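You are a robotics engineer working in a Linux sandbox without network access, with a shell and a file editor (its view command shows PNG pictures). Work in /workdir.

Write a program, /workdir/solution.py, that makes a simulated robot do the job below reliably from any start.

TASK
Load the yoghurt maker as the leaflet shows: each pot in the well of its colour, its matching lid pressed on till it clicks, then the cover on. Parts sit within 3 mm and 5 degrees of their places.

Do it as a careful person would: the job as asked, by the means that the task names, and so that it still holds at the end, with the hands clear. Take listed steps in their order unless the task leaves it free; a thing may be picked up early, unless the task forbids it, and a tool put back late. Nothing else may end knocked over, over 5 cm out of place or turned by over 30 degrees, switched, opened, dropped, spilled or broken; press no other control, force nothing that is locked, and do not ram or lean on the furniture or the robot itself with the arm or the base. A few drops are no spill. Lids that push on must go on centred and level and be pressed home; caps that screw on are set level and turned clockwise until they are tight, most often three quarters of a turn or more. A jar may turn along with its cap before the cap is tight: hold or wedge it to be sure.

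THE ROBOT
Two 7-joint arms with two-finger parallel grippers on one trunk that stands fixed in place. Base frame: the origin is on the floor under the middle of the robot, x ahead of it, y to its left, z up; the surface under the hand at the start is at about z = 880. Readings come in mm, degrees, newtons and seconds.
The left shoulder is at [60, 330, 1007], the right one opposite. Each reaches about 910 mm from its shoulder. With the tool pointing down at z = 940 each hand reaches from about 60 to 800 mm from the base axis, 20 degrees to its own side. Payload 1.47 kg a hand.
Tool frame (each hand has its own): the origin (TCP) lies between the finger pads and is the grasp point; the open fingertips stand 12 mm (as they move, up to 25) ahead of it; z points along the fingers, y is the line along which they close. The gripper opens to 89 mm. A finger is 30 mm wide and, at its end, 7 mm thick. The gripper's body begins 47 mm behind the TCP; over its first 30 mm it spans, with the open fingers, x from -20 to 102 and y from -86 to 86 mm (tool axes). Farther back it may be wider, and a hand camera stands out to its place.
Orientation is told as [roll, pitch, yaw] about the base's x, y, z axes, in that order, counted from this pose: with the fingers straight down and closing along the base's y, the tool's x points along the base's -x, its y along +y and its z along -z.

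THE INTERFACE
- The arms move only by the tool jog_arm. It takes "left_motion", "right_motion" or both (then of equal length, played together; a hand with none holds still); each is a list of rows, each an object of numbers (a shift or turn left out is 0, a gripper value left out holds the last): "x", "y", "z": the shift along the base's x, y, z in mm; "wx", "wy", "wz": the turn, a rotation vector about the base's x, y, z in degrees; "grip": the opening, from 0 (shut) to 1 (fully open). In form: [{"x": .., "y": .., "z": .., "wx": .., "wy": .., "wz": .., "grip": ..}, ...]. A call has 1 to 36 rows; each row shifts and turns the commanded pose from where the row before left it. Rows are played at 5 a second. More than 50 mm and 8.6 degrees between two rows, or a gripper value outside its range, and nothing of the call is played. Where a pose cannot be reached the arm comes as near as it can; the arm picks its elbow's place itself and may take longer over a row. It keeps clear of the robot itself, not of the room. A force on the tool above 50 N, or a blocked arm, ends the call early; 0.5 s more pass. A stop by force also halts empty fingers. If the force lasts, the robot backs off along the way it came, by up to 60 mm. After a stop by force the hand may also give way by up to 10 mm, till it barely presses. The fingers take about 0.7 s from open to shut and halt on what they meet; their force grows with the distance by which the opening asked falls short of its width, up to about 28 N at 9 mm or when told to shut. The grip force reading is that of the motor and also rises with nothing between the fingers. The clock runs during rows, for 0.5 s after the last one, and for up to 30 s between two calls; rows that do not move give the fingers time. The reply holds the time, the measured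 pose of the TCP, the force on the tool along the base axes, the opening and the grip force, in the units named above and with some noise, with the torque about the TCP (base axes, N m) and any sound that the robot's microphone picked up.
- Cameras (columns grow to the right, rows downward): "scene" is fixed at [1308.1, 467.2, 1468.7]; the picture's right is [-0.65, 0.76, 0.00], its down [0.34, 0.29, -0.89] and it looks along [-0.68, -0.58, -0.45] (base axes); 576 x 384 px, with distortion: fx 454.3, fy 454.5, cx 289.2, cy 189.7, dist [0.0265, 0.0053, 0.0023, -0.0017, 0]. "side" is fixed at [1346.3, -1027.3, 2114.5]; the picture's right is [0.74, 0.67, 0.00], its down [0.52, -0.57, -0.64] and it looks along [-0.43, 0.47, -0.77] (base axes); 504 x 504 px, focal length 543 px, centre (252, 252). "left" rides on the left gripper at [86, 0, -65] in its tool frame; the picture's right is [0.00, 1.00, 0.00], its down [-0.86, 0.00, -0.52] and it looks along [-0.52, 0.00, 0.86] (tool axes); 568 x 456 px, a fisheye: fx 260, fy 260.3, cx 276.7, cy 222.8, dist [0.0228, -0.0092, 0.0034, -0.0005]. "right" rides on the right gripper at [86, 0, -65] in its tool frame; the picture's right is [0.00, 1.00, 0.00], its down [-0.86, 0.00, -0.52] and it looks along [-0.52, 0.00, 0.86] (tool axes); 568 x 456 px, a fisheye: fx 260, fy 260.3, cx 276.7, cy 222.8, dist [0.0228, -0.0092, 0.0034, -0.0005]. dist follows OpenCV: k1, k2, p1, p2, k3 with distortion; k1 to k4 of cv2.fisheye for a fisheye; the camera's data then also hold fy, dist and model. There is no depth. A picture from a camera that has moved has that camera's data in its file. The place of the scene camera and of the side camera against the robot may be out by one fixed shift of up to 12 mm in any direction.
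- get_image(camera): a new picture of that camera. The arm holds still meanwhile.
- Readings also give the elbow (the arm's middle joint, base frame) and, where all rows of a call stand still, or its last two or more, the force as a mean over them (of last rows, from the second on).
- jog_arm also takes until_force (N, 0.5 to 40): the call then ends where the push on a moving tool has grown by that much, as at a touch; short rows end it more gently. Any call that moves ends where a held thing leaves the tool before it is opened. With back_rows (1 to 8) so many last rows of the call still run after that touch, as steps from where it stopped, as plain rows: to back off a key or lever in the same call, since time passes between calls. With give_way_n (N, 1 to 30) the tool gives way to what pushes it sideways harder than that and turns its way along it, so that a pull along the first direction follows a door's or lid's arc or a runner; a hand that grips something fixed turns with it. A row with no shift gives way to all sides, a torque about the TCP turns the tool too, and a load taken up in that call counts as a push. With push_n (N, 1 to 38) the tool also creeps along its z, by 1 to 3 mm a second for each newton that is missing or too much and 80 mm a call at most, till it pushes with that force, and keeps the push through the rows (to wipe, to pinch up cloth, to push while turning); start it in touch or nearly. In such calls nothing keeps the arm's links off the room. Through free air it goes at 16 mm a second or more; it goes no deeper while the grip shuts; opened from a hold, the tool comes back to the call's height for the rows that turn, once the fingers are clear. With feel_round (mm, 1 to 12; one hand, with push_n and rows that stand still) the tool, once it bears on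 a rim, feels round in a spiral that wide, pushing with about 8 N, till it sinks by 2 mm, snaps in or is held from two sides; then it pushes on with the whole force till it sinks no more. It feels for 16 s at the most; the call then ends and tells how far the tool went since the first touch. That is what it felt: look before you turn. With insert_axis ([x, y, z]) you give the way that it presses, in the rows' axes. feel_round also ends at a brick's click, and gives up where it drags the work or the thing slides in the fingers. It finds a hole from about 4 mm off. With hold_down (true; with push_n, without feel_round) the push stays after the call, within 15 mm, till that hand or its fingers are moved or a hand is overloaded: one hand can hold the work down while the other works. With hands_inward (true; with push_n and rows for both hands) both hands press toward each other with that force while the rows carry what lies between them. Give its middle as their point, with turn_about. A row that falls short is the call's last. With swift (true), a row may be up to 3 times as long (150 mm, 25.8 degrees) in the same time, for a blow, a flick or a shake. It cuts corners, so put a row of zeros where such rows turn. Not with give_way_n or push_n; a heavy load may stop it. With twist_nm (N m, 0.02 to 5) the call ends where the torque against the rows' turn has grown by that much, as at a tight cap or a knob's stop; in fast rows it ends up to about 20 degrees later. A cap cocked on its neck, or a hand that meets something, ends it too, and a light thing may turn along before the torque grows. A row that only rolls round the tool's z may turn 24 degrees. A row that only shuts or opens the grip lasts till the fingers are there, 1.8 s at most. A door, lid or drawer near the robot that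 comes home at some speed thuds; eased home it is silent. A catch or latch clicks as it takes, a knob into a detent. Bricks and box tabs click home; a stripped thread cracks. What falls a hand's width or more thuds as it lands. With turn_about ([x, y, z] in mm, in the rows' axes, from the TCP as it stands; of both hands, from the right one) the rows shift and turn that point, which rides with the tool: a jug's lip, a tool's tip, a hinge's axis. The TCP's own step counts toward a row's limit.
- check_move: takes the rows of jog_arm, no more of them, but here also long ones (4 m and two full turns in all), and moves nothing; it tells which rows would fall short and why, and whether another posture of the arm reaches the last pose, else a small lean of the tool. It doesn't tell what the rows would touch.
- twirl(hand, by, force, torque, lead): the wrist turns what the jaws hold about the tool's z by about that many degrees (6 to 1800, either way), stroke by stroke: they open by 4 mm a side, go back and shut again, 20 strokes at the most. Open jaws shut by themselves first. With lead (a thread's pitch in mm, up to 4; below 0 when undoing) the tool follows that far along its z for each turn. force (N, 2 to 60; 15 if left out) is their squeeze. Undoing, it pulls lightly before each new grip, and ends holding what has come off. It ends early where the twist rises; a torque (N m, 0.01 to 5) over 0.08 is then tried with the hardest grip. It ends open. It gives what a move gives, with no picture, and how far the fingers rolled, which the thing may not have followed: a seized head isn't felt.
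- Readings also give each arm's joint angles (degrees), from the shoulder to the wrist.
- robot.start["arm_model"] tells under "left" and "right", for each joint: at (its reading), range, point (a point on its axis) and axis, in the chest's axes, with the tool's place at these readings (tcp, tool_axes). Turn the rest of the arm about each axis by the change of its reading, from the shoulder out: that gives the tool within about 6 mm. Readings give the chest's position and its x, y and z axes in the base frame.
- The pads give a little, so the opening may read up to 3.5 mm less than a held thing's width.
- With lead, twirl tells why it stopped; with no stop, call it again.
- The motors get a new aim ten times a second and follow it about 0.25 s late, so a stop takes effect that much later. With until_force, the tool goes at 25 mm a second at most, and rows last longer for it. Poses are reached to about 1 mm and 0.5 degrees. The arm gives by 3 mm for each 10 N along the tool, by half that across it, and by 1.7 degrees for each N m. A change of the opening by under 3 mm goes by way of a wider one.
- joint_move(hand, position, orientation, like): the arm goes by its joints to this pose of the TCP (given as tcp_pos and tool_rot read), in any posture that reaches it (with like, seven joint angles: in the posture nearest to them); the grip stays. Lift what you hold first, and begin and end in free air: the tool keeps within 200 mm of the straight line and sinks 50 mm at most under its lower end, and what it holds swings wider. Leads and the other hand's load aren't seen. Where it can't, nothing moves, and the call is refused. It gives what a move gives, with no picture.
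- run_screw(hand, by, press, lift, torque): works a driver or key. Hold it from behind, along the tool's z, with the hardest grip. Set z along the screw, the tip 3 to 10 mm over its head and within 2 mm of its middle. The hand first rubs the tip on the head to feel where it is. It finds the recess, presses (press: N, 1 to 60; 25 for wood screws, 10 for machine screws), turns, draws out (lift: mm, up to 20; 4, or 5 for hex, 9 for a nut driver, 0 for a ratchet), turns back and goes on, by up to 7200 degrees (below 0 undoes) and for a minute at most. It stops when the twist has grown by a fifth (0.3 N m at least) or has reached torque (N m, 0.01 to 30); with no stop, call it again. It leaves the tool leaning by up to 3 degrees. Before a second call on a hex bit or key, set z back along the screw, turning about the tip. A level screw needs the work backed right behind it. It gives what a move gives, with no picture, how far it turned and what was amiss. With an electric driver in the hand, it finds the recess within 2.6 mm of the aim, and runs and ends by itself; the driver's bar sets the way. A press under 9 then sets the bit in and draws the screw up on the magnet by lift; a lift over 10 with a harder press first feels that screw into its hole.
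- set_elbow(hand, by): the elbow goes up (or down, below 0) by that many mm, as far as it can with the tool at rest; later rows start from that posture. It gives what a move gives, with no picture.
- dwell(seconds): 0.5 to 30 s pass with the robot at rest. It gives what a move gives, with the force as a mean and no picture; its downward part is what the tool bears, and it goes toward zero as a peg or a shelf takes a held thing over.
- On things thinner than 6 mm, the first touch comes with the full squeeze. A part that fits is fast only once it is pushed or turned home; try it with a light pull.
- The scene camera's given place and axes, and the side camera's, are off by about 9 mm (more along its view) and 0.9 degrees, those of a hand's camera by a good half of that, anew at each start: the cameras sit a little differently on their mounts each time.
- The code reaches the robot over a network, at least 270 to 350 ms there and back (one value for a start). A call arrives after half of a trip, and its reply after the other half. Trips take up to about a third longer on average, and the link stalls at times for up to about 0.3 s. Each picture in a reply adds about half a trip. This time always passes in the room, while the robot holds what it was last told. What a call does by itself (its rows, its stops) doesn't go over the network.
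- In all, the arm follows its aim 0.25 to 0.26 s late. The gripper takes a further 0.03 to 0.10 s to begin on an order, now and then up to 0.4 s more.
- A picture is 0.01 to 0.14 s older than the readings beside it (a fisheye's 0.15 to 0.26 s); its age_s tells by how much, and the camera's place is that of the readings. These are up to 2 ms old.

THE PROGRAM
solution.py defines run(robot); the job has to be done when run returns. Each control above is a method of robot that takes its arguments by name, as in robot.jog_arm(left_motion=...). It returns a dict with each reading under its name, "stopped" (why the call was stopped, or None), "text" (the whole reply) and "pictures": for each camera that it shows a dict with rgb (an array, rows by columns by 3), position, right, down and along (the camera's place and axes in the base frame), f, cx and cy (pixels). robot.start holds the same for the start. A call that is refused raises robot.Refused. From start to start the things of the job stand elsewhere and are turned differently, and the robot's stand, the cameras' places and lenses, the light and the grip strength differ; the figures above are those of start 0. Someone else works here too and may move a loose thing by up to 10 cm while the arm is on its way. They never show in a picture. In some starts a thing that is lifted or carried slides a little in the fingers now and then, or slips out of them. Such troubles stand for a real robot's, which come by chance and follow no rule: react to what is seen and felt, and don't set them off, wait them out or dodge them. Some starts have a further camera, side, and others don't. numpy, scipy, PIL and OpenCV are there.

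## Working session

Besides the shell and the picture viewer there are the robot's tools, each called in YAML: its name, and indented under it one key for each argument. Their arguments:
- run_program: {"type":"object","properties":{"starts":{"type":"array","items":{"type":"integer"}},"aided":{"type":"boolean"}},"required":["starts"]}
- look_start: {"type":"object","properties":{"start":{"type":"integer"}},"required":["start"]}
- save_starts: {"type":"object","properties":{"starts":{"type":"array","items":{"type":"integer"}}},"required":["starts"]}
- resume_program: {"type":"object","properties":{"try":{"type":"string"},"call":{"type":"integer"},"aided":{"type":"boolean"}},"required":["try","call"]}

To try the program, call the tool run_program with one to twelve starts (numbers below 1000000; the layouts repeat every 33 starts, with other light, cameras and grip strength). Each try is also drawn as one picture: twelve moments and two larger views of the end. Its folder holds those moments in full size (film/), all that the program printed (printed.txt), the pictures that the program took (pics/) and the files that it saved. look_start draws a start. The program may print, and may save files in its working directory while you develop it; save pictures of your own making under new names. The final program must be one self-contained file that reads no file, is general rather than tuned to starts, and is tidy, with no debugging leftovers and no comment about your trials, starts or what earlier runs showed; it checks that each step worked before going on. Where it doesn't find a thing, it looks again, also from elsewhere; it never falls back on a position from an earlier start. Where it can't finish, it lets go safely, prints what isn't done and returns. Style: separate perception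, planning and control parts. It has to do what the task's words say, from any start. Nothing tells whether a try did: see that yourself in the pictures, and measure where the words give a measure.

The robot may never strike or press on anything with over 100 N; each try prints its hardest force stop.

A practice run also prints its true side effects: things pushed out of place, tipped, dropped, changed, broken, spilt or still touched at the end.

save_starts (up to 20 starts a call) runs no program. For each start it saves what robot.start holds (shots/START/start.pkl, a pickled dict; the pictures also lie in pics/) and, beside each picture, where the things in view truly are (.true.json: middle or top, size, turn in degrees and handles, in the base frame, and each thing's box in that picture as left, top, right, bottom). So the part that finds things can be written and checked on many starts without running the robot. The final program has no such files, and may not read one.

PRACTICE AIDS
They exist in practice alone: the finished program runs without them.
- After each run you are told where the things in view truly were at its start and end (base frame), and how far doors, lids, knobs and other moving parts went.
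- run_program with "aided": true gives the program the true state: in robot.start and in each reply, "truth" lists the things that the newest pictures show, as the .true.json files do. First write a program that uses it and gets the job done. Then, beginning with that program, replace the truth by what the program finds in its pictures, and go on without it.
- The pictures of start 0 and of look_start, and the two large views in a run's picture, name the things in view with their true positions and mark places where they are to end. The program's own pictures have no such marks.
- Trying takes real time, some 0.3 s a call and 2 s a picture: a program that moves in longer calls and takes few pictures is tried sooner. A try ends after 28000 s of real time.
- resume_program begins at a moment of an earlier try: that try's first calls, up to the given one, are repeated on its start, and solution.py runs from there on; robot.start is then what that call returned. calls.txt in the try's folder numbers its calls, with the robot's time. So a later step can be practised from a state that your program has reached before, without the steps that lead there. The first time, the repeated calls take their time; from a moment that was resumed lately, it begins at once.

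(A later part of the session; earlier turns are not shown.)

```bash
cd /workdir; cat src/p3_plan.py src/p4_move.py
```

```text
# ======================================================================================
# Planning
# ======================================================================================

FINGER_PLAY = 11.0  # the fingers open this much wider than a part
HOVER = 12.0        # the fingertips stop this far over a part for a last look


def tool_rotation(yaw, lean=(0.0, 0.0)):
    """Fingers down, leant by a rotation vector in the hand's own level axes, then turned by yaw."""
    return turn(UP * yaw) @ turn([lean[0], lean[1], 0.0]) @ FINGERS_DOWN


def yaw_and_lean(rot):
    upright = rot @ FINGERS_DOWN
    tilt = tilt_to(upright[:, 2])
    spin = tilt.T @ upright
    return bearing(spin[:, 0]), (turn_vector(tilt) @ spin)[:2]


@dataclass
class Shoulder:
    """What one arm can reach. Swing is the wrist's roll, counted from its end stop."""
    pos: np.ndarray

    SPAN, WRIST_BACK, WRIST_ASIDE = 648.8, 247.0, 76.0

    @property
    def side(self):
        return -np.sign(self.pos[1])

    def swing(self, pose):
        return (self.side * (bearing(pose.pos - self.pos) - yaw_and_lean(pose.rot)[0]) + 30.0) % 360.0 - 30.0

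    def yaw_for(self, point, swing):
        return bearing(point - self.pos) - self.side * swing

    def tool_at(self, point, swing, lean=(0.0, 0.0)):
        point = np.asarray(point, float)
        return Pose(point, tool_rotation(self.yaw_for(point, swing), lean))

    def station(self, distance, inward, z, swing):
        """A pose at some level distance from the shoulder, at an angle toward the robot's middle."""
        return self.tool_at(self.pos + distance * heading(self.side * inward), swing).at_height(z)

    def slack(self, pos, axis):
        """How much farther the arm could stretch with the tool at these places, pointing these ways."""
        arm = pos - self.WRIST_BACK * axis - self.pos
        along = (arm * axis).sum(-1)
        aside = np.linalg.norm(arm - along[..., None] * axis, axis=-1)
        return self.SPAN - np.hypot(along, aside - self.WRIST_ASIDE)

    def drawn_in(self, point, distance):
        """The point, brought to within a level distance of the shoulder."""
        offset = (point - self.pos) * [1, 1, 0]
        return point - offset * max(0.0, 1.0 - distance / np.linalg.norm(offset))

    def within_reach(self, pose):
        """The pose, drawn in if the arm would be nearly straight there."""
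        lack = max(14.0 - self.slack(pose.pos, pose.axis), 0.0)
        return pose.shifted(-1.1 * lack * heading(bearing(pose.pos - self.pos)))

    def route(self, start, end, step, turn_step=8.0):
        """Poses along a straight line, turning the way round that avoids the wrist's end stop."""
        ends = [np.r_[pose.pos, self.yaw_for(pose.pos, self.swing(pose)), yaw_and_lean(pose.rot)[1]]
                for pose in (start, end)]
        change = ends[1] - ends[0]
        turning = abs(change[3]) + np.linalg.norm(change[4:])
        count = int(np.ceil(max(np.linalg.norm(change[:3]) / step, turning / turn_step, 1.0)))
        return [Pose(v[:3], tool_rotation(v[3], v[4:])) for v in np.linspace(*ends, count + 1)[1:]]


def gripper_points(gap, lead):
    """Points on the outside of the fingers, links, body and camera, in the tool frame."""
    fingers = [(x, side * (gap / 2 + share * (7.0 + 0.43 * back)), lead - back)
               for back in (0, 7, 14, 22, 30, 38, 48, 60) for x in (-15, -7, 0, 7, 15)
               for side in (-1, 1) for share in (0.0, 1.0) if share or abs(x) == 15]
    links = [(x, y, -47) for x in (-20, 20) for y in (-86, -65, -40, 0, 40, 65, 86)]
    body = [(x, y, -77) for x in (-40, 40) for y in (-50, 0, 50)]
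    camera = [(x, y, -47) for x in (50, 70, 87, 104) for y in (-20, 0, 20)]
    return np.array(fingers + links + body + camera, float)


def part_points(kind):
    """Points on the underside and the top edge of a part, in its own frame."""
    ring = heading(np.linspace(0.0, 360.0, int(kind.radius / 2), endpoint=False))
    return np.concatenate([kind.radius * ring, 0.6 * kind.radius * ring, kind.bulk[-1][0] * ring + UP * kind.height])


@dataclass
class Hold:
    """How the tool sits on a part, but for a turn about the part's axis."""
    kind: Kind
    tool: Pose

    PINCH = 6.0  # the part's axis crosses the pads this far behind the fingertips

    @classmethod
    def planned(cls, kind, pitch):
        """The hold with the tool pitched about the jaws' line, and the fingertips' lower corners at the tip height."""
        rot = tool_rotation(0.0, (0.0, pitch))
        height = kind.tip_height - cls.PINCH * rot[2, 2] + 15.0 * abs(rot[0, 2])
        return cls(kind, Pose(UP * height - (fingertip_lead(kind.grip_width) - cls.PINCH) * rot[:, 2], rot))

    @classmethod
    def seen(cls, kind, part, tool):
        tool = part.inverse() * tool
        return cls(kind, spun(-yaw_and_lean(tool.rot)[0]) * tool)

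    def tool_on(self, part, yaw):
        return part * spun(yaw) * self.tool

    def part_in(self, tool):
        part = tool * self.tool.inverse()
        return Pose(part.pos, tilt_to(part.axis))

    def points(self, loaded):
        """The open gripper, with the part if loaded, in the tool frame."""
        hand = gripper_points(self.kind.grip_width + FINGER_PLAY, fingertip_lead(self.kind.grip_width))
        return np.concatenate([hand, self.tool.inverse().apply(part_points(self.kind))]) if loaded else hand


@dataclass
class Room:
    """What is in the way. Beyond the fence, which runs round the job's things, nothing is known."""
    columns: list
    bench: float
    cruise: float
    fence: np.ndarray

    def gaps(self, points):
        """How far each point is beside each column, and above it."""
        x, y, radius, _, top = np.array([astuple(column) for column in self.columns]).T
        return np.hypot(points[..., :1] - x, points[..., 1:2] - y) - radius, points[..., 2:] - top

    def clearance(self, points):
        beside, above = self.gaps(points)
        return np.maximum(beside, above).min((-1, -2))

    def lift_to_pass(self, points, margin=10.0, berth=12.0):
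        """How far these points must rise to pass over all that is near."""
        beside, above = self.gaps(points)
        over_things = np.where(beside < berth, margin - above, -np.inf).max((-1, -2))
        return np.maximum(over_things, self.cruise - points[..., 2].min(-1))

    def trespass(self, points):
        """How far these points reach beyond the fence."""
        return (points[..., :2] @ self.fence[:, :2].T + self.fence[:, 2]).max((-1, -2))


def lifted(path, points, room):
    """A path, raised into an arch on which these points of the tool clear all things."""
    heights = np.array([pose.pos[2] for pose in path])
    needed = heights + room.lift_to_pass(np.array([pose.apply(points) for pose in path]))
    heights = np.maximum(heights, ndimage.maximum_filter1d(needed, 3))
    for first in range(len(path)):
        for last in range(first + 2, len(path)):
            span = slice(first, last + 1)
            heights[span] = np.maximum(heights[span], np.linspace(heights[first], heights[last], last - first + 1))
    return [pose.at_height(z) for pose, z in zip(path, heights)]


def transit(shoulder, start, end, points, room, step):
    """Poses from over the start to over the end that are clear of all things and within the arm's reach."""
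    line = [start] + shoulder.route(start, end, step)
    bent = [shoulder.within_reach(high).at_height(low.pos[2]) for low, high in zip(line, lifted(line, points, room))]
    return lifted(bent, points, room)


@dataclass
class Stance:
    """How the hand stands at a part: its yaw, and how far over the part it waits."""
    cost: float
    yaw: float
    rise: float

    def tool(self, hold, part, height):
        """The tool over its grip on the part: as nearly straight up as the fingers can slide off it."""
        jaws = (part * spun(self.yaw)).rot[:, 1]
        way_out = UP - jaws[2] * jaws
        return hold.tool_on(part, self.yaw).shifted(height * way_out / np.linalg.norm(way_out))

    def hover(self, hold, part):
        return self.tool(hold, part, self.rise)


def best_stance(shoulder, hold, part, room, barred=()):
    """The stance that leaves the gripper most room and reach; barred are yaws that have failed."""
    swings = np.arange(25.0, 261.0, 3.0)
    yaws = shoulder.yaw_for(part.pos, swings)
    tools = [hold.tool_on(part, yaw) for yaw in yaws]
    places, frames = np.array([tool.pos for tool in tools]), np.array([tool.rot for tool in tools])
    hand, load = (np.array([tool.apply(points) for tool in tools]) for points in map(hold.points, (False, True)))
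    rise = np.maximum(room.lift_to_pass(load), HOVER + hold.kind.height - hold.kind.tip_height)
    clearance, lowest = room.clearance(hand), hand[..., 2].min(-1)
    overlean = np.array([max(tilt_of(-tool.axis) - 32.0, 0.0) for tool in tools])
    slack = shoulder.slack(places + rise[:, None] * UP, frames[..., 2]) - overlean
    jaws_slope = np.abs(frames[:, 2, 1])
    flaws = [2.0 - clearance / 5.0, 2.0 - slack / 12.5, room.trespass(hand) / 45.0, overlean / 12.0, 5.0 * jaws_slope]
    cost = (np.maximum(flaws, 0) ** 2).sum(0) + np.maximum(40.0 - swings, 0) / 40.0 + swings / 400.0
    floor = np.clip(lowest.max() - 1.0, room.bench - 4.0, room.bench + 1.5)
    cost[(clearance < 1.0) | (slack < 3.0) | (lowest < floor) | (overlean > 20.0)] = np.inf
    for yaw in barred:
        cost += 1.5 * np.cos(np.radians(yaws - yaw)) ** 4
    best = int(np.argmin(cost))
    return Stance(float(cost[best]), float(yaws[best]), float(rise[best]))


@dataclass
class Move:
    """A way for one arm to take a part to its place, or to a spot on the bench to be taken anew."""
    cost: float
    hand: str
    hold: Hold
    stance: Stance
    spot: Pose = None


def cheapest(moves):
    return min(moves, key=lambda move: move.cost)


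class Planner:
    """Chooses the order of the parts, and the arm and the grasp for each."""

    EASY = 3.0  # a move that costs no more than this needs no second thought

    def __init__(self, scene, shoulders):
        self.scene, self.shoulders = scene, shoulders
        self.failed_yaws = {part: [] for part in scene.parts}
        self.fence_posts = np.array([shoulder.pos[:2] for shoulder in shoulders.values()])

    def steps(self):
        """The parts of each step of the leaflet; within a step, the far wells come first."""
        def reach(part):
            return level_distance(self.scene.goal(part).pos, self.shoulders["right"].pos)

        parts = sorted(self.scene.parts, key=reach, reverse=True)
        return [[part for part in parts if part.kind is kind and part.colour in group]
                for kind in (POT, LID) for group in LEAFLET_GROUPS] + [[self.scene.cover]]

    def next_move(self, parts):
        """The first of the parts that can be gripped where it is, with its move; or None."""
        moves = ((part, self.choose(part)) for part in parts if part.pose)
        return next(((part, move) for part, move in moves if move.cost < np.inf), None)

    def room(self, without=()):
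        """Travel is higher than any loose pot or lid, wherever someone may have put it."""
        scene, ring = self.scene, heading(np.arange(0.0, 360.0, 30.0))[:, :2]
        hull = ConvexHull(np.concatenate([self.fence_posts] + [(c.x, c.y) + c.radius * ring for c in scene.columns()]))
        self.fence_posts = hull.points[hull.vertices]
        loose = [part for part in scene.parts if part.pose and not part.placed and part not in without]
        tops = [part.columns()[0].top for part in loose if part.kind is not COVER]
        return Room(scene.columns(without), scene.bench, max(tops + [scene.bench + 35.0]) + 10.0, hull.equations)

    def free_spot(self, room):
        """The place in the hand-over area with most bare bench round it, or None."""
        beside, _ = room.gaps(self.scene.spots)
        space = np.minimum(np.minimum(self.scene.bare_reach + 30.0, beside.min(-1)), 110.0)
        best = np.argmax(space - 0.02 * np.linalg.norm(self.scene.spots - self.scene.spots.mean(0), axis=1))
        return Pose(self.scene.spots[best].astype(float)) if space[best] > 65.0 else None

    def choose(self, part):
        """Straight to its place if that is easy, or else by way of a spot where either hand grips it well.

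        A pot that has toppled may first be laid on that spot, pointing a way in which a hand can raise it.
        """
        kind, room, goal = part.kind, self.room(without=[part]), self.scene.goal(part)

        def best_move(start, end):
            barred, lean_cost = self.failed_yaws[part] if start is part.pose else (), 1.0 if end is goal else 0.3
            return cheapest(self._move(hand, kind, start, end, room, lean_cost, barred) for hand in self.shoulders)

        def by_way_of(*stops):
            first, *later = map(best_move, (part.pose, *stops), (*stops, goal))
            return replace(first, spot=stops[0], cost=first.cost + sum(move.cost + 1.0 for move in later))

        direct = best_move(part.pose, goal)
        spot = self.free_spot(room) if direct.cost > self.EASY and kind is not COVER else None
        if spot is None:
            return direct
        ways = heading(np.arange(0.0, 360.0, 90.0)) if tilt_of(part.pose.axis) > 45.0 else []
        laid = [Pose(spot.pos + UP * kind.radius - way * kind.height / 2, tilt_to(way)) for way in ways]
        return cheapest([direct, by_way_of(spot)] + [by_way_of(pose, spot) for pose in laid])

    def _move(self, hand, kind, start, goal, room, lean_cost, barred):
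        """The best move of one hand, which pitches no more against the part than room and reach call for."""
        shoulder, moves, tilt = self.shoulders[hand], [], tilt_of(goal.axis)
        for lean, pitch in sorted((abs(abs(pitch) - tilt), pitch) for pitch in np.arange(-88.0, 89.0, 4.0)):
            cost = lean_cost * (lean / 10.0) ** 2
            if lean > 32.5 + abs(tilt_of(start.axis) - tilt) / 7.0 or moves and cost > cheapest(moves).cost:
                break
            hold = Hold.planned(kind, pitch)
            stance = best_stance(shoulder, hold, start, room, barred)
            if stance.cost < np.inf:
                cost += best_stance(shoulder, hold, goal, room).cost
            moves.append(Move(cost + stance.cost, hand, hold, stance))
        return cheapest(moves)


# ======================================================================================
# Control
# ======================================================================================

class Trouble(Exception):
    """A step did not come out as planned; it is worth looking again and trying anew."""


class Arm:
    """One arm with its gripper and camera. aim is the pose that the arm was last told."""

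    MOST_ROWS = 36
    FREE_STEP, CARRY_STEP, LIFT_STEP, GUARDED_STEP, GENTLE_STEP = 40.0, 28.0, 15.0, 5.0, 2.0  # mm a row

    def __init__(self, robot, name):
        self.robot, self.name, self.reading = robot, name, robot.start
        chest = Pose(np.array(robot.start["chest position"]), np.array(robot.start["chest axes"]).T)
        self.shoulder = Shoulder(chest.apply(robot.start["arm_model"][name]["point"][1]))
        self.mount, self.reading_error = np.zeros(6), np.zeros(3)
        self.aim = self.pose
        self.hold = None
        self.clicked = False

    def read(self, what):
        return np.array(self.reading[f"{self.name}_{what}"], float)

    @property
    def pose(self):
        rot = Rotation.from_euler("xyz", self.read("tool_rot"), degrees=True).as_matrix()
        return Pose(self.read("tcp_pos") - self.reading_error, rot @ FINGERS_DOWN)

    @property
    def gap(self):
        return float(self.read("finger_gap"))

    @property
    def load(self):
        """The pose of the held part."""
        return self.hold.part_in(self.pose)

    def call(self, control, **arguments):
        try:
            return control(**arguments)
        except self.robot.Refused as refusal:
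            raise Trouble(f"the robot refused a call ({refusal})") from refusal

    def look(self):
        """Take a picture; its camera's place also brings the readings into line with the pictures."""
        view = View(self.call(self.robot.get_image, camera=self.name)["pictures"][self.name], self.gap, self.mount)
        error = 0.5 * (self.pose.pos - view.tool.pos)
        self.reading_error, self.aim = self.reading_error + error, self.aim.shifted(-error)
        return view

    def jog(self, rows, **options):
        self.reading = self.call(self.robot.jog_arm, **{f"{self.name}_motion": rows}, **options)
        self.clicked |= "snap" in str(self.reading.get("heard"))
        if self.hold and (self.gap < 0.6 * self.hold.kind.grip_width or self.read("gripper_force") < 7.0):
            self.aim, self.hold = self.pose, None
            raise Trouble("it slipped out of the fingers")

    def raise_elbow(self):
        """An elbow that has drifted aside would drive the first joint into its stop on a long move.

        So would raising it from far round the back; that waits till the hand is nearer.
        """
        _, forward, aside = self.read("joint angles")[:3]
        if abs(aside) > 20.0 and (forward > 0.0 or abs(aside) < 65.0):
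            self.reading = self.call(self.robot.set_elbow, hand=self.name, by=200.0)
            self.aim = self.pose

    def move(self, *targets, step=FREE_STEP, gap=None, **options):
        """Go through the targets on straight lines; False if the arm was stopped or fell short."""
        if level_distance(self.aim.pos, targets[-1].pos) > 80.0:
            self.raise_elbow()
        path = [self.aim]
        for target in targets:
            path += self.shoulder.route(path[-1], target, step)
        path.append(path[-1])
        grip = {} if gap is None else {"grip": min(gap / FULL_OPENING, 1.0)}
        for first in range(0, len(path) - 1, self.MOST_ROWS):
            poses = path[first:first + self.MOST_ROWS + 1]
            shifts = [np.r_[b.pos - a.pos, turn_vector(b.rot @ a.rot.T)].tolist() for a, b in zip(poses, poses[1:])]
            self.jog([dict(zip(("x", "y", "z", "wx", "wy", "wz"), shift), **grip) for shift in shifts], **options)
            if self.reading["stopped"] or not self.pose.is_near(poses[-1], 6.0, 3.0):
                self.aim = self.pose
                return False
            self.aim = poses[-1]
        return True

    def travel(self, target, room, gap=None):
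        """Go to a pose over all that is in the way."""
        points = self.hold.points(True) if self.hold else gripper_points(FULL_OPENING, fingertip_lead(0.0))
        step = self.CARRY_STEP if self.hold else self.FREE_STEP
        for _ in range(2):
            first, *rest = transit(self.shoulder, self.aim, target, points, room, step)
            corners = [] if first.is_near(self.aim, 1.0, 1.0) else [first, first]
            corners += rest + ([] if rest[-1].is_near(target, 0.01, 1.0) else [rest[-1], target])
            if self.move(*corners, step=step, gap=gap):
                return
        raise Trouble(f"the {self.name} arm did not get where it was sent")

    def glide(self, targets, force, step=GUARDED_STEP):
        """Go slowly to each target, making up for the miss at the one before; False on a touch."""
        for target in targets:
            if not self.move(target, step=step, until_force=force):
                return False
            self.aim = self.pose
        return True

    def feel_in(self, force):
        """Feel round for the opening that the held part has just missed, and push it in."""
        self.jog([{"z": 0.0}] * 2, push_n=force, feel_round=4.0, insert_axis=[0.0, 0.0, -1.0])
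        self.aim = self.pose

    def grip(self, hold):
        """Shut the fingers; False if they do not end on a part of this kind."""
        self.jog([{"grip": 0.0}])
        if abs(self.gap - hold.kind.grip_width) > 4.0:
            self.jog([{"grip": (hold.kind.grip_width + FINGER_PLAY) / FULL_OPENING}])
            return False
        self.hold = hold
        return True

    def release(self):
        width, self.hold = self.hold.kind.grip_width, None
        self.jog([{"grip": (width + FINGER_PLAY) / FULL_OPENING}])

    def put_down(self, floor):
        """Lower the held part till it touches, let go, and come back up."""
        start = self.aim
        self.glide([start.raised(floor - 10.0 - self.load.pos[2])], 4.0, 3.0)
        self.release()
        self.move(start, step=self.LIFT_STEP)

    def unwind(self):
        """Roll a wrist that stands near its far end stop back into its working range."""
        rows = int((self.read("joint angles")[6] - 90.0) / 8.0)
        if rows > 0:
            self.jog([{"wz": 8.0 * float(self.shoulder.side)}] * rows)
            self.aim = self.pose
```

```bash
cd /workdir; cat src/p5_job.py; cat dev/rec.py; cat dev/faults.py
```

```text
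# ======================================================================================
# The job
# ======================================================================================

class GiveUp(Exception):
    """The job cannot be finished."""


class Job:
    PARKING = (295.0, -18.0, 1170.0, 40.0)  # distance from the shoulder, inward angle, height, swing
    STATIONS = ((470.0, -8.0), (500.0, 12.0), (550.0, 30.0), (400.0, 38.0))  # distance, inward angle
    TOURS = ((1140.0, 30.0), (1100.0, 65.0), (1150.0, 100.0))  # height, swing
    CLOSE_LOOKS = {"right": (540.0, ((180, 30, 0), (210, 110, 20), (210, 110, -20), (180, 200, 0))),
                   "left": (570.0, ((220, 30, 0), (220, 100, 0)))}  # farthest distance; height, swing, lean
    MOST_TRIES = 20  # moves for one step of the leaflet

    def __init__(self, robot):
        self.arms = {name: Arm(robot, name) for name in ("left", "right")}
        self.scene = self.planner = None

    def run(self):
        self.get_bearings()
        for parts in self.planner.steps():
            self.do_step(parts)

    def wind_up(self):
        """Get both hands empty and clear, and tell what is not done."""
        for arm in self.arms.values():
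            with suppress(Trouble):
                if arm.hold:
                    arm.put_down(self.scene.bench)
                self.park(arm)
        undone = [str(part) for part in self.scene.parts if not part.placed] if self.scene else ["every part"]
        print(f"Not in place: {', '.join(undone)}." if undone else "The yoghurt maker is loaded and covered.")

    # ---- keeping the arms out of each other's way

    def park(self, arm):
        parking = arm.shoulder.station(*self.PARKING)
        if arm.aim.is_near(parking, 10.0, 5.0):
            return
        if self.planner:
            arm.travel(parking, self.planner.room(), gap=FULL_OPENING)
        else:
            arm.move(parking, gap=FULL_OPENING)

    def use(self, hand):
        """The arm of this name, with the other one parked."""
        for arm in self.arms.values():
            if arm.name != hand:
                self.park(arm)
        return self.arms[hand]

    # ---- looking round

    def tour(self, hand, height, swing):
        """Pictures of one side of the bench from above."""
        arm = self.use(hand)
        self.park(arm)
        views = [arm.look()]
        for distance, inward in self.STATIONS:
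            arm.move(arm.shoulder.station(distance, inward, height, swing))
            views.append(arm.look())
        return views

    def circle_maker(self, hand, maker):
        """Pictures of the maker with the hand turned and leant in several ways."""
        arm, (distance, stances), views = self.use(hand), self.CLOSE_LOOKS[hand], []
        over = arm.shoulder.drawn_in(maker.pos, distance)
        for height, swing, lean in stances:
            pose = arm.shoulder.tool_at(over + UP * height, swing, (0.0, lean))
            arm.move(pose.shifted((DECK_HEIGHT - height) * pose.axis * [1, 1, 0]))
            views.append(arm.look())
        return views

    def calibrate_on_maker(self, tour):
        """Find the maker and how both hand cameras are mounted; the scene and the views, or None."""
        left, right = self.arms["left"], self.arms["right"]
        right_views = self.tour("right", *tour)
        maker = search_maker(right_views, MAKER_AREA, BENCH_GUESS)
        if maker is None:
            return None
        close = self.circle_maker("right", maker)
        right.mount, maker, quality = calibrate(close + right_views, maker, (15.0, 15.0, 3.0, 3.0))
        wells = well_colours([view.mounted(right.mount) for view in close], maker)
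        if quality < SURE_FIT or wells is None:
            return None
        left_views = self.tour("left", *tour) + self.circle_maker("left", maker)
        left.mount, _, quality = calibrate(left_views[-4:], maker, (0.01,) * 4)
        if quality < SURE_FIT:
            return None
        return Scene(maker, wells), [View(view.picture, view.gap, arm.mount)
                                     for arm, views in ((right, right_views), (left, left_views)) for view in views]

    def get_bearings(self):
        """Find the maker, the cameras' mounts and the parts."""
        for arm in self.arms.values():
            arm.unwind()
        found = next(filter(None, map(self.calibrate_on_maker, self.TOURS)), None)
        if found is None:
            raise GiveUp("the yoghurt maker was not found")
        self.scene, views = found
        self.planner = Planner(self.scene, {name: arm.shoulder for name, arm in self.arms.items()})
        self.scene.find_parts(views)

    def survey(self):
        """Find the maker and the loose parts anew, looking from elsewhere while any is missing."""
        views = []
        for tour in self.TOURS:
            views += self.tour("left", *tour) + self.tour("right", *tour)
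            if self.scene.find_maker(views):
                self.scene.find_parts(views)
                if not self.scene.missing():
                    return
        self.scene.find_strays(views)

    # ---- moving the parts

    def do_step(self, parts):
        """Bring the parts of one step of the leaflet to their places."""
        in_doubt, stuck = bool(self.scene.missing()), 0
        for _ in range(self.MOST_TRIES):
            if in_doubt:
                self.survey()
            left_to_do = [part for part in parts if not part.placed]
            if not left_to_do:
                return
            choice = self.planner.next_move(left_to_do)
            stuck = 0 if choice else stuck + 1
            if stuck > 2:
                raise GiveUp(f"the {left_to_do[0]} is lost or cannot be gripped where it is")
            in_doubt = not (choice and self.attempt(*choice))
        raise GiveUp("too many moves went wrong")

    def attempt(self, part, move):
        """Make one move, which ends with the hand empty; False if it went wrong."""
        arm, origin = self.arms[move.hand], part.pose
        try:
            self.use(move.hand)
            if self.pick(arm, part, move):
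                self.check_hold(arm, part)
                if move.spot:
                    self.set_down(arm, part, move.spot)
                else:
                    self.place(arm, part)
                self.planner.failed_yaws[part].clear()
            return True
        except Trouble as trouble:
            print(f"{part}: {trouble}; looking again")
        self.planner.failed_yaws[part].append(move.stance.yaw)
        if arm.hold:
            self.put_back(arm, part, origin)
        part.lose(arm.pose)
        return False

    def pick(self, arm, part, move):
        """Grip and lift a part; False if a last look shows that it needs a new plan."""
        kind, hold, stance, expected = part.kind, move.hold, move.stance, part.pose
        arm.travel(stance.hover(hold, expected), self.planner.room(), gap=kind.grip_width + FINGER_PLAY)
        part.pose = self.scene.sight(part, arm.look(), expected)
        if part.pose is None:
            raise Trouble("it is not where it was")
        if level_distance(part.pose.pos, expected.pos) > 5.0:
            return False
        way_in = [stance.tool(hold, part.pose, height) for height in (kind.height - kind.tip_height + 3.0, 0.0)]
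        gripped = arm.glide(way_in, 5.0) and arm.grip(hold)
        arm.move(stance.hover(hold, part.pose), step=arm.LIFT_STEP)
        if not gripped:
            raise Trouble("the fingers did not get round it")
        return True

    def check_hold(self, arm, part):
        """See how the part sits in the hand now."""
        view = arm.look()
        seen = sight_in_hand(part.kind, view, arm.hold.part_in(view.tool))
        if seen is None:
            raise Trouble("it does not show in the hand")
        arm.hold = Hold.seen(part.kind, seen, view.tool)
        part.pose = arm.load
        return view

    def hover_over(self, arm, part, goal):
        """Carry the held part over a goal, which may move with the maker, allowing for a slide on the way."""
        for _ in range(4):
            room, expected = self.planner.room(without=[part]), goal()
            stance = best_stance(arm.shoulder, arm.hold, expected, room)
            if stance.cost == np.inf:
                raise Trouble("there is no room for the hand")
            arm.travel(stance.hover(arm.hold, expected), room)
            view = self.check_hold(arm, part)
            if level_distance(expected.pos, self.scene.maker.pos) < MAKER_RADIUS and not self.scene.track_maker([view]):
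                raise Trouble("the maker is not where it was")
            if stance.hover(arm.hold, goal()).is_near(arm.pose, 7.0, 5.0):
                break
        return stance

    def put_back(self, arm, part, origin):
        """Stand the held part where it came from, or else where the hand is."""
        with suppress(Trouble):
            self.hover_over(arm, part, lambda: origin)
        with suppress(Trouble):
            if arm.hold:
                arm.put_down(self.scene.bench)

    def let_go(self, arm, part, stance, goal):
        """Open, rise, and see where the part has come to stand."""
        arm.release()
        arm.move(arm.aim.raised(stance.rise), step=arm.LIFT_STEP)
        part.pose = self.scene.sight(part, arm.look(), goal)
        if part.pose is None:
            raise Trouble("it does not show where it was let go")

    def set_down(self, arm, part, spot):
        """Stand the held part on a free spot."""
        stance = self.hover_over(arm, part, lambda: spot)
        if arm.glide([stance.tool(arm.hold, spot, 5.0)], 5.0):
            arm.glide([stance.tool(arm.hold, spot, -8.0)], 4.0, arm.GENTLE_STEP)
        if arm.load.pos[2] > spot.pos[2] + BOARD_THICKNESS + 4.0:
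            arm.move(stance.hover(arm.hold, spot), step=arm.LIFT_STEP)
            raise Trouble("it does not go down on the bench")
        self.let_go(arm, part, stance, spot)

    def place(self, arm, part):
        """Put the held part in its place, and check that it sits there."""
        for feel in (False, True, True):
            stance = self.hover_over(arm, part, lambda: self.scene.goal(part))
            goal = self.scene.goal(part)
            if self.seat(arm, part, stance, goal, feel):
                break
            arm.move(arm.aim.at_height(stance.hover(arm.hold, goal).pos[2]), step=arm.LIFT_STEP)
        else:
            raise Trouble("it does not go down into its place")
        self.let_go(arm, part, stance, goal)
        if level_distance(part.pose.pos, goal.pos) > 3.5:
            raise Trouble("it sits off its place")
        part.pose, part.placed = goal, True

    def seat(self, arm, part, stance, goal, feel):
        """Lower the held part into its place; True when it is all the way down. A lid is pressed till it clicks."""
        def at(height):
            return stance.tool(arm.hold, goal, height)

        def short():
            return arm.load.pos[2] - goal.pos[2]

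        entry, arm.clicked = part.kind.entry, False
        if arm.glide([at(entry + 9.0), at(entry + 2.0)], 5.0):
            arm.glide([at(-12.0)], 7.0, 3.0)
        if feel and 3.0 < short() < entry + 4.0 and not arm.clicked:
            arm.feel_in(10.0)
        if part.kind is not LID:
            return short() < (8.0 if part.kind is POT else 3.0)
        if arm.clicked or short() < 5.0:
            for force in (14.0, 24.0):
                arm.glide([arm.aim.raised(-20.0)], force, arm.GENTLE_STEP)
                if arm.clicked:
                    break
        part.clicked = arm.clicked
        return part.clicked


def run(robot):
    job = Job(robot)
    try:
        job.run()
    except (GiveUp, Trouble) as reason:
        print(f"Stopped: {reason}.")
    finally:
        job.wind_up()


# ---- development wrapper
import pickle as _pickle, time as _time, traceback as _tb, resource as _res
_run = run
_LIMIT = 700
_FL = dict(yellow='lemon', red='strawberry', white='plain', brown='chocolate', blue='blueberry', green='pistachio')
class _Rec:
    def __init__(s, robot):
        s.r = robot; s.start = robot.start; s.Refused = robot.Refused; s.n = 0; s.truth = {}
        s.log = [('start', {}, s.slim(robot.start))]
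    def slim(s, rep):
        d = dict(rep)
        for t in d.get('truth', []): s.truth[t['name']] = dict(t, n=s.n)
        if d.get('pictures'): d['pictures'] = {c: {k: v for k, v in p.items() if k != 'rgb'} for c, p in d['pictures'].items()}
        return d
    def __getattr__(s, name):
        def call(**k):
            if s.n >= _LIMIT: raise RuntimeError('call limit')
            rep = getattr(s.r, name)(**k); s.n += 1
            s.log.append((name, k, s.slim(rep))); return rep
        return call
def _spy(rec):
    G = globals(); out = open('fits.txt', 'w', buffering=1); np.set_printoptions(precision=1, suppress=True, linewidth=220)
    last, cur, rec.fits = {}, [None], []
    def say(*a): print(rec.n, *a, file=out)
    def terr(part, pose):
        t = rec.truth.get('yoghurt maker cover' if part.kind is COVER else _FL[part.colour] + ' yoghurt pot' if part.kind is POT else part.colour + ' pot lid')
        return f"tilt {tilt_of(pose.axis):.1f}" + (f"/{t['tilt']} err {pose.apply([0, 0, part.kind.height / 2]) - t['centre']}" + ('' if t['n'] == rec.n else ' (old)') if t else f" at {pose.pos}")
    def wrap(owner, name, after):
        f = owner[name] if isinstance(owner, dict) else getattr(owner, name)
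        def g(*a, **k):
            r = f(*a, **k); after(r, *a, **k); return r
        owner.__setitem__(name, g) if isinstance(owner, dict) else setattr(owner, name, g)
    def keep(what, part, view, e, r):
        rec.fits.append(dict(n=rec.n, what=what, part=str(part), gap=view.gap, camera=(view.camera.pos, view.camera.rot), expected=(e.pos, e.rot), pose=(last['pose'].pos, last['pose'].rot), q=last['q']))
        say(what, part, 'OK' if r else 'NONE', f"q {last['q']:.2f} d", last['pose'].pos - e.pos, terr(part, last['pose']), f"col {colour_mismatch(last['rgb'], part.colour):.1f}" if what == 'sight' else '')
    wrap(G, 'best_fit', lambda r, *a, **k: last.update(pose=r[0], q=r[1]))
    wrap(G, 'colour_of', lambda r, *a, **k: last.update(rgb=r))
    wrap(G, 'fit_maker', lambda r, *a, **k: last.update(maker=r))
    wrap(G, 'calibrate', lambda r, *a, **k: say('calib', r[0].round(3).tolist(), r[1].pos, f'q {r[2]:.2f}'))
    wrap(G, 'sight_in_hand', lambda r, kind, view, e, *a: keep(' hand', cur[0], view, e, r))
    wrap(Scene, 'sight', lambda r, sc, part, view, e: keep('sight', part, view, e, r))
    wrap(Scene, 'track_maker', lambda r, sc, *a: say('  maker', r, f"q {last['maker'][1]:.2f}", sc.maker.pos, round(bearing(sc.maker.rot[:, 0]), 1)))
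    wrap(Scene, 'find_parts', lambda r, sc, *a: say('found', *[f'\n     {p}: ' + (terr(p, p.pose) if p.pose else 'MISSING') for p in sc.parts if not p.placed]))
    def plan(m, pl, part, *a):
        cur[0] = part; say('plan', part, m.hand, f'cost {m.cost:.1f} pitch {yaw_and_lean(m.hold.tool.rot)[1][1]:.0f}', 'spot' if m.spot else '')
    wrap(Planner, 'choose', plan)
    wrap(Job, 'seat', lambda r, job, arm, part, stance, goal, feel: say('  seat', part, r, 'off', arm.load.pos - goal.pos, arm.clicked))
    wrap(Scene, 'find_strays', lambda r, sc, *a: say('strays', *[f'\n     {p}: ' + (terr(p, p.pose) if p.pose else 'MISSING') + str(p.placed) for p in sc.parts]))
def run(robot):
    rec = _Rec(robot); t0 = _time.time(); _spy(rec)
    try: _run(rec)
    except Exception: _tb.print_exc()
    finally:
        _pickle.dump(rec.log, open('log.pkl', 'wb')); _pickle.dump(rec.fits, open('fits.pkl', 'wb'))
        print('real', round(_time.time() - t0), 'cpu', round(_time.process_time()), 'MB', _res.getrusage(_res.RUSAGE_SELF).ru_maxrss // 1024)

# ---- deliberate faults, to exercise the recovery code
import os as _os, re as _re
_FAULTS = {
 0: {'yellow pot': 'near8', 'cover': 'near15'},
 1: {'red pot': 'near10', 'cover': 'offset'},
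 2: {'white pot': 'near8', 'cover': 'mid'},
 3: {'green pot': 'near12', 'cover': 'near100'},
 4: {'brown pot': 'near45', 'yellow lid': 'near8'},
 5: {'blue pot': 'near70', 'cover': 'near25'},
}
def _inject():
    for i in range(99):
        try: _os.mkdir(f'/tmp/fault_{i}'); break
        except FileExistsError: pass
    faults = dict(_FAULTS[i % len(_FAULTS)]); print('faults', faults)
    place, seat, count = Job.place, Job.seat, {}
    def drop(arm):
        hold, arm.hold = arm.hold, None
        arm.jog([{'grip': (hold.kind.grip_width + 8) / FULL_OPENING}]); arm.hold = hold
        arm.jog([{'grip': 0.0}])
    def faulty_place(job, arm, part):
        f = faults.get(str(part), '')
        if f and f != 'offset':
            del faults[str(part)]; room, goal = job.planner.room(without=[part]), job.scene.goal(part)
            if f == 'belief':
                job.scene.set_maker(moved_on_bench(job.scene.maker, 30, 25, 10)); return place(job, arm, part)
            if f.startswith('lay'):
                spot = job.planner.free_spot(room); tool = arm.shoulder.tool_at(spot.pos + UP * 130, float(f[3:]))
                arm.travel(tool, room); tool = arm.shoulder.tool_at(spot.pos + UP * 130, float(f[3:]), (0, 52)); arm.move(tool)
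                arm.glide([tool.raised(-100)], 3.0); hold, arm.hold = arm.hold, None; arm.jog([{'grip': 1.0}]); arm.move(tool)
                print('laid', part, spot.pos); arm.move(arm.shoulder.tool_at(spot.pos + UP * 150, float(f[3:]))); raise Trouble('laid down')
            if f != 'lift':
                end = best_stance(arm.shoulder, arm.hold, goal, room).hover(arm.hold, goal)
                back = (arm.load.pos - goal.pos) * [1, 1, 0]; d = np.linalg.norm(back)
                path = transit(arm.shoulder, arm.aim, end, arm.hold.points(True), room, 4.0)
                want = {'hover': 0, 'mid': max(d * 0.7, min(d, 200)), 'centre': 0}.get(f) if not f.startswith('near') else float(f[4:])
                target = min(path, key=lambda p: abs(level_distance(p.pos, end.pos) - want))
                if f == 'centre': target = end.shifted((job.scene.maker.pos - goal.pos) * [.9, .9, 0])
                arm.travel(target, room)
            print('drop', part, f, (arm.load.pos - goal.pos).round()); drop(arm)
        place(job, arm, part)
    def faulty_seat(job, arm, part, stance, goal, feel):
        if faults.get(str(part)) == 'offset':
            goal = goal.shifted([3.0, 2.5, 0.0]); count[part] = count.get(part, 0) + 1
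            if count[part] == 2: del faults[str(part)]
        return seat(job, arm, part, stance, goal, feel)
    Job.place, Job.seat = faulty_place, faulty_seat
_run2 = run
def run(robot):
    _inject(); _run2(robot)
```

```bash
cd /workdir; cat dev/ds.py dev/t36.py dev/t37.py dev/ed.py; ls -la dev/data; df -h . | tail -1; free -m
```

```text
"""Data set of runs that still have pictures: survey views, close looks and in-hand looks, with truth."""
from lib import *
import replay as rp, re, os
def build(run):
    F=rp.Fake(run); txt=open(F.dir+'/fits.txt').read().split('\n'); cal=[l for l in txt if ' calib ' in l][-2:]
    mounts=dict(zip(('right','left'),[np.array(json.loads(re.search(r'\[.*?\]',l)[0])) for l in cal])); end=int(cal[1].split()[0])
    maker=np.array(re.findall(r'\[(.*?)\]',cal[0])[1].split(),float); V=[]; looks=[]
    marks={m[2]:m for m in pickle.load(open(F.dir+'/marks.pkl','rb'))} if os.path.exists(F.dir+'/marks.pkl') else {}
    fits={f['n']:f for f in pickle.load(open(F.dir+'/fits.pkl','rb'))}
    for n,l in enumerate(F.L):
        if l[0]!='get_image': continue
        h=l[1]['camera']; p=F.full(n)['pictures'][h]; p['rgb']=cv2.imencode('.png',p['rgb'])[1]
        if n<=end: V.append((p,88.7,mounts[h])); T=dict(F.truth)
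        elif n in marks: looks.append(dict(what=marks[n][0],part=marks[n][1]+' lid',n=n,view=(p,marks[n][4],mounts[h]),truth=dict(F.truth),expected=None))
        elif n in fits: looks.append(dict(what=fits[n]['what'].strip(),part=fits[n]['part'],n=n,view=(p,fits[n]['gap'],mounts[h]),truth=dict(F.truth),expected=fits[n]['expected']))
    pickle.dump(dict(views=V,truth=T,maker=maker,looks=looks),open(f'/workdir/dev/data/{run}.pkl','wb'))
def view(v): return S.View(dict(v[0],rgb=cv2.imdecode(v[0]['rgb'],1)),v[1],v[2])
def sets(pat='*'):
    for f in sorted(glob.glob(f'/workdir/dev/data/{pat}.pkl')): yield os.path.basename(f)[:-4],pickle.load(open(f,'rb'))
def scene(D,T=None):
    sc=S.Scene(S.Pose(D['maker']),{})
    for p in sc.parts:
        t=(T or D['truth']).get(rp.tname(p))
        if t: p.pose=S.Pose(np.array(t['centre'],float)-[0,0,p.kind.height/2-1.6]); p.placed=p.kind is not S.COVER and S.level_distance(p.pose.pos,D['maker'])<80 and t['centre'][2]<976
    return sc
if __name__=='__main__':
    for r in sys.argv[1:]: build(os.path.basename(r))
from ds import *
from dataclasses import replace
from itertools import product
import time
R=S.round_outline
def K(*c): return replace(S.LID,outline=R(*c))
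sil=K((15.0,28.9,S.FAR),(0,29.1,S.NEAR)); sil1=K((15.7,28.2,S.FAR),(0,29.1,S.NEAR)); sil2=K((16.3,27.5,S.FAR),(0,29.1,S.NEAR))
def inhand(kind,view,expected,rolls=(0,),ts=1.5,windows=(7,4,2,1.5)):
    ahead,hinge,_=view.tool.rot.T
    slips=sorted(product(np.arange(-9.0,kind.height-kind.tip_height,3.0),(0,4,-4),(0,8,-8,16,-16),rolls),key=lambda s:abs(s[0])+3*abs(s[1])+1.5*abs(s[2])+1.0*abs(s[3]))
    G=[S.tipped(expected,*(ahead*a-expected.axis*d),*((hinge*s+ahead*r)@expected.rot)[:2],kind.tip_height+8.0) for d,a,s,r in slips]
    return S.best_fit(kind,[view],G,tilt_spread=ts,windows=windows)
g9=lambda k:replace(k,good_fit=0.88)
VAR=dict(roll4=(S.LID,dict(rolls=(0,10,-10),ts=4)),roll3=(S.LID,dict(rolls=(0,10,-10),ts=3)),r12=(S.LID,dict(rolls=(0,12,-12),ts=2.5)),fine=(S.LID,dict(rolls=(0,7,-7,14,-14),ts=1.5)),fine2=(S.LID,dict(rolls=(0,7,-7,14,-14),ts=2.5)))
E={k:[] for k in VAR}
C=[(run,L) for run,D in sets() for L in D['looks'] if L['what']=='hand' and L['part'].endswith('lid')]
s,r,d=pickle.load(open('/workdir/runs/023_start97/probe.pkl','rb')); p=s['pictures']['right']
C.append(('023_start97',dict(part='white lid',n=260,view=(dict(p,rgb=cv2.imencode('.png',np.asarray(p['rgb'],np.uint8))[1]),57.1,np.array([3.608,-9.788,7.624,-.066,-.164,.025])),truth={t['name']:t for t in r['truth']},expected=None)))
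for run,L in C:
    v=view(L['view']); t=L['truth'][L['part'].replace(' ',' pot ')]; row=''
    e=S.Pose(*L['expected']) if L['expected'] else S.Hold.planned(S.LID,0).part_in(v.tool)
    for k,(kind,kw) in VAR.items():
        t0=time.time(); f,q=inhand(kind,v,e,**kw); er=f.apply([0,0,8.15])-t['centre']-[0,0,1.6]
        E[k].append((abs(S.tilt_of(f.axis)-t['tilt']),np.hypot(*er[:2]),abs(er[2]),q,time.time()-t0)); row+=f'|{S.tilt_of(f.axis):3.0f} {np.hypot(*er[:2]):3.1f} {er[2]:4.1f} {q:.2f}'
    if max(e[-1][0] for e in E.values())>3.5: print(run[-2:],L['part'][:3],f"{t['tilt']:2}",row)
for k,e in E.items(): e=np.array(e); print(k,len(e),'mean',e.mean(0),'max',e.max(0),'minq',e[:,3].min().round(2))
from ds import *
from dataclasses import replace
sil=replace(S.LID,outline=S.round_outline((15.0,28.9,S.FAR),(0,29.1,S.NEAR)))
rows=[]; SI=[]
for run,D in sets():
    V=[view(v) for v in D['views']]; sc=scene(D)
    for p in sc.parts:
        if p.kind is not S.LID or not p.pose: continue
        t=D['truth'][rp.tname(p)]; bl=sc.columns(without=[q for q in sc.parts if q.kind is not S.POT])
        for lv,off in ((0,[1.5,-1,0]),(9,[-2,1,0])):
            if t['tilt']<5 and lv!=9*(t['centre'][2]>891): continue
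            g=S.Pose(p.pose.at_height(sc.bench+lv).pos+off)
            f,q=S.fit_part(sil,V,g,bl); level=sc.bench+9*(f.pos[2]>sc.bench+4.5)
            _,qf=S.fit_part(sil,V,S.Pose(f.at_height(level).pos),bl,height_spread=.001,tilt_spread=.001,windows=(3,2,1.5))
            st=S.tipped(S.Pose(f.at_height(sc.bench+5).pos+(f.axis*8)*[1,1,0]),0,0,0,*(15*S.heading(S.bearing(f.axis)+90))[:2],8)
            f,q=max((f,q),S.fit_part(sil,V,st,bl),key=lambda x:x[1])
            rows.append((t['tilt'],S.tilt_of(f.axis),f.pos[2]-sc.bench,q,q-qf))
        if t['tilt']>5:
            for L in D['looks']:
                if L['what']=='sight' and L['part']==str(p):
                    v=view(L['view']); tt=L['truth'][rp.tname(p)]; r=[]
                    for kind in (S.LID,sil):
                      for ts in (2,.5,.1):
                        G=[f]+[f.shifted(5*w) for w in S.heading(np.arange(0,360,60.))]
                        x,q=S.best_fit(kind,[v],G,[],height_spread=.3,tilt_spread=ts); e=x.apply([0,0,8.15])-tt['centre']
                        r+=[abs(S.tilt_of(x.axis)-tt['tilt']),np.hypot(*e[:2]),q]
                    SI.append(r)
R=np.array(rows); a=R[R[:,0]<5]; b=R[R[:,0]>=5]
print('flat worst\n',a[np.argsort(-a[:,4])[:7]]); print('lean least\n',b[np.argsort(b[:,4])[:6]]); print('lean dtilt',np.sort(b[:,1]-b[:,0]).round(0))
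SI=np.array(SI); print(len(SI)); print(SI.mean(0).reshape(6,3).tolist() and np.c_[SI.mean(0).reshape(6,3),SI.max(0).reshape(6,3)[:,:2],SI.min(0).reshape(6,3)[:,2]])
def sub(f,a,b):
    f='/workdir/src/'+f; s=open(f).read(); assert s.count(a)==1,(f,s.count(a),a); open(f,'w').write(s.replace(a,b))
def between(f,a,b,new):
    f='/workdir/src/'+f; s=open(f).read(); i=s.index(a); j=s.index(b,i); open(f,'w').write(s[:i]+new+s[j:])
total 130812
drwxr-xr-x 2 agent agent     4096 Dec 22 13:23 .
drwxr-xr-x 3 agent agent     4096 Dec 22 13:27 ..
-rw-r--r-- 1 agent agent  5623623 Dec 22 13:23 007_start1.pkl
-rw-r--r-- 1 agent agent  5829403 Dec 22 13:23 007_start10.pkl
-rw-r--r-- 1 agent agent  5781584 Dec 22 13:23 007_start12.pkl
-rw-r--r-- 1 agent agent  5761332 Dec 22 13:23 007_start19.pkl
-rw-r--r-- 1 agent agent  5775261 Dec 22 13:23 007_start27.pkl
-rw-r--r-- 1 agent agent  5729621 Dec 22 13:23 007_start3.pkl
-rw-r--r-- 1 agent agent 32023490 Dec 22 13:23 022_start97.pkl
-rw-r--r-- 1 agent agent 10032118 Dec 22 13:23 024_start55.pkl
-rw-r--r-- 1 agent agent  9087716 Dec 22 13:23 024_start56.pkl
-rw-r--r-- 1 agent agent  6188291 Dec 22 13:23 024_start62.pkl
-rw-r--r-- 1 agent agent 10604400 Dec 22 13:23 024_start64.pkl
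-rw-r--r-- 1 agent agent  6970146 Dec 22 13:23 024_start70.pkl
-rw-r--r-- 1 agent agent  6257729 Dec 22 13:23 024_start71.pkl
-rw-r--r-- 1 agent agent  8059174 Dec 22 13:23 024_start76.pkl
-rw-r--r-- 1 agent agent 10198551 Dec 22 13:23 024_start79.pkl
/dev/vda        252G  2.3G   79G   3% /
               total        used        free      shared  buff/cache   available
Mem:            3984         336        3319          13         551        3647
Swap:              0           0           0
```

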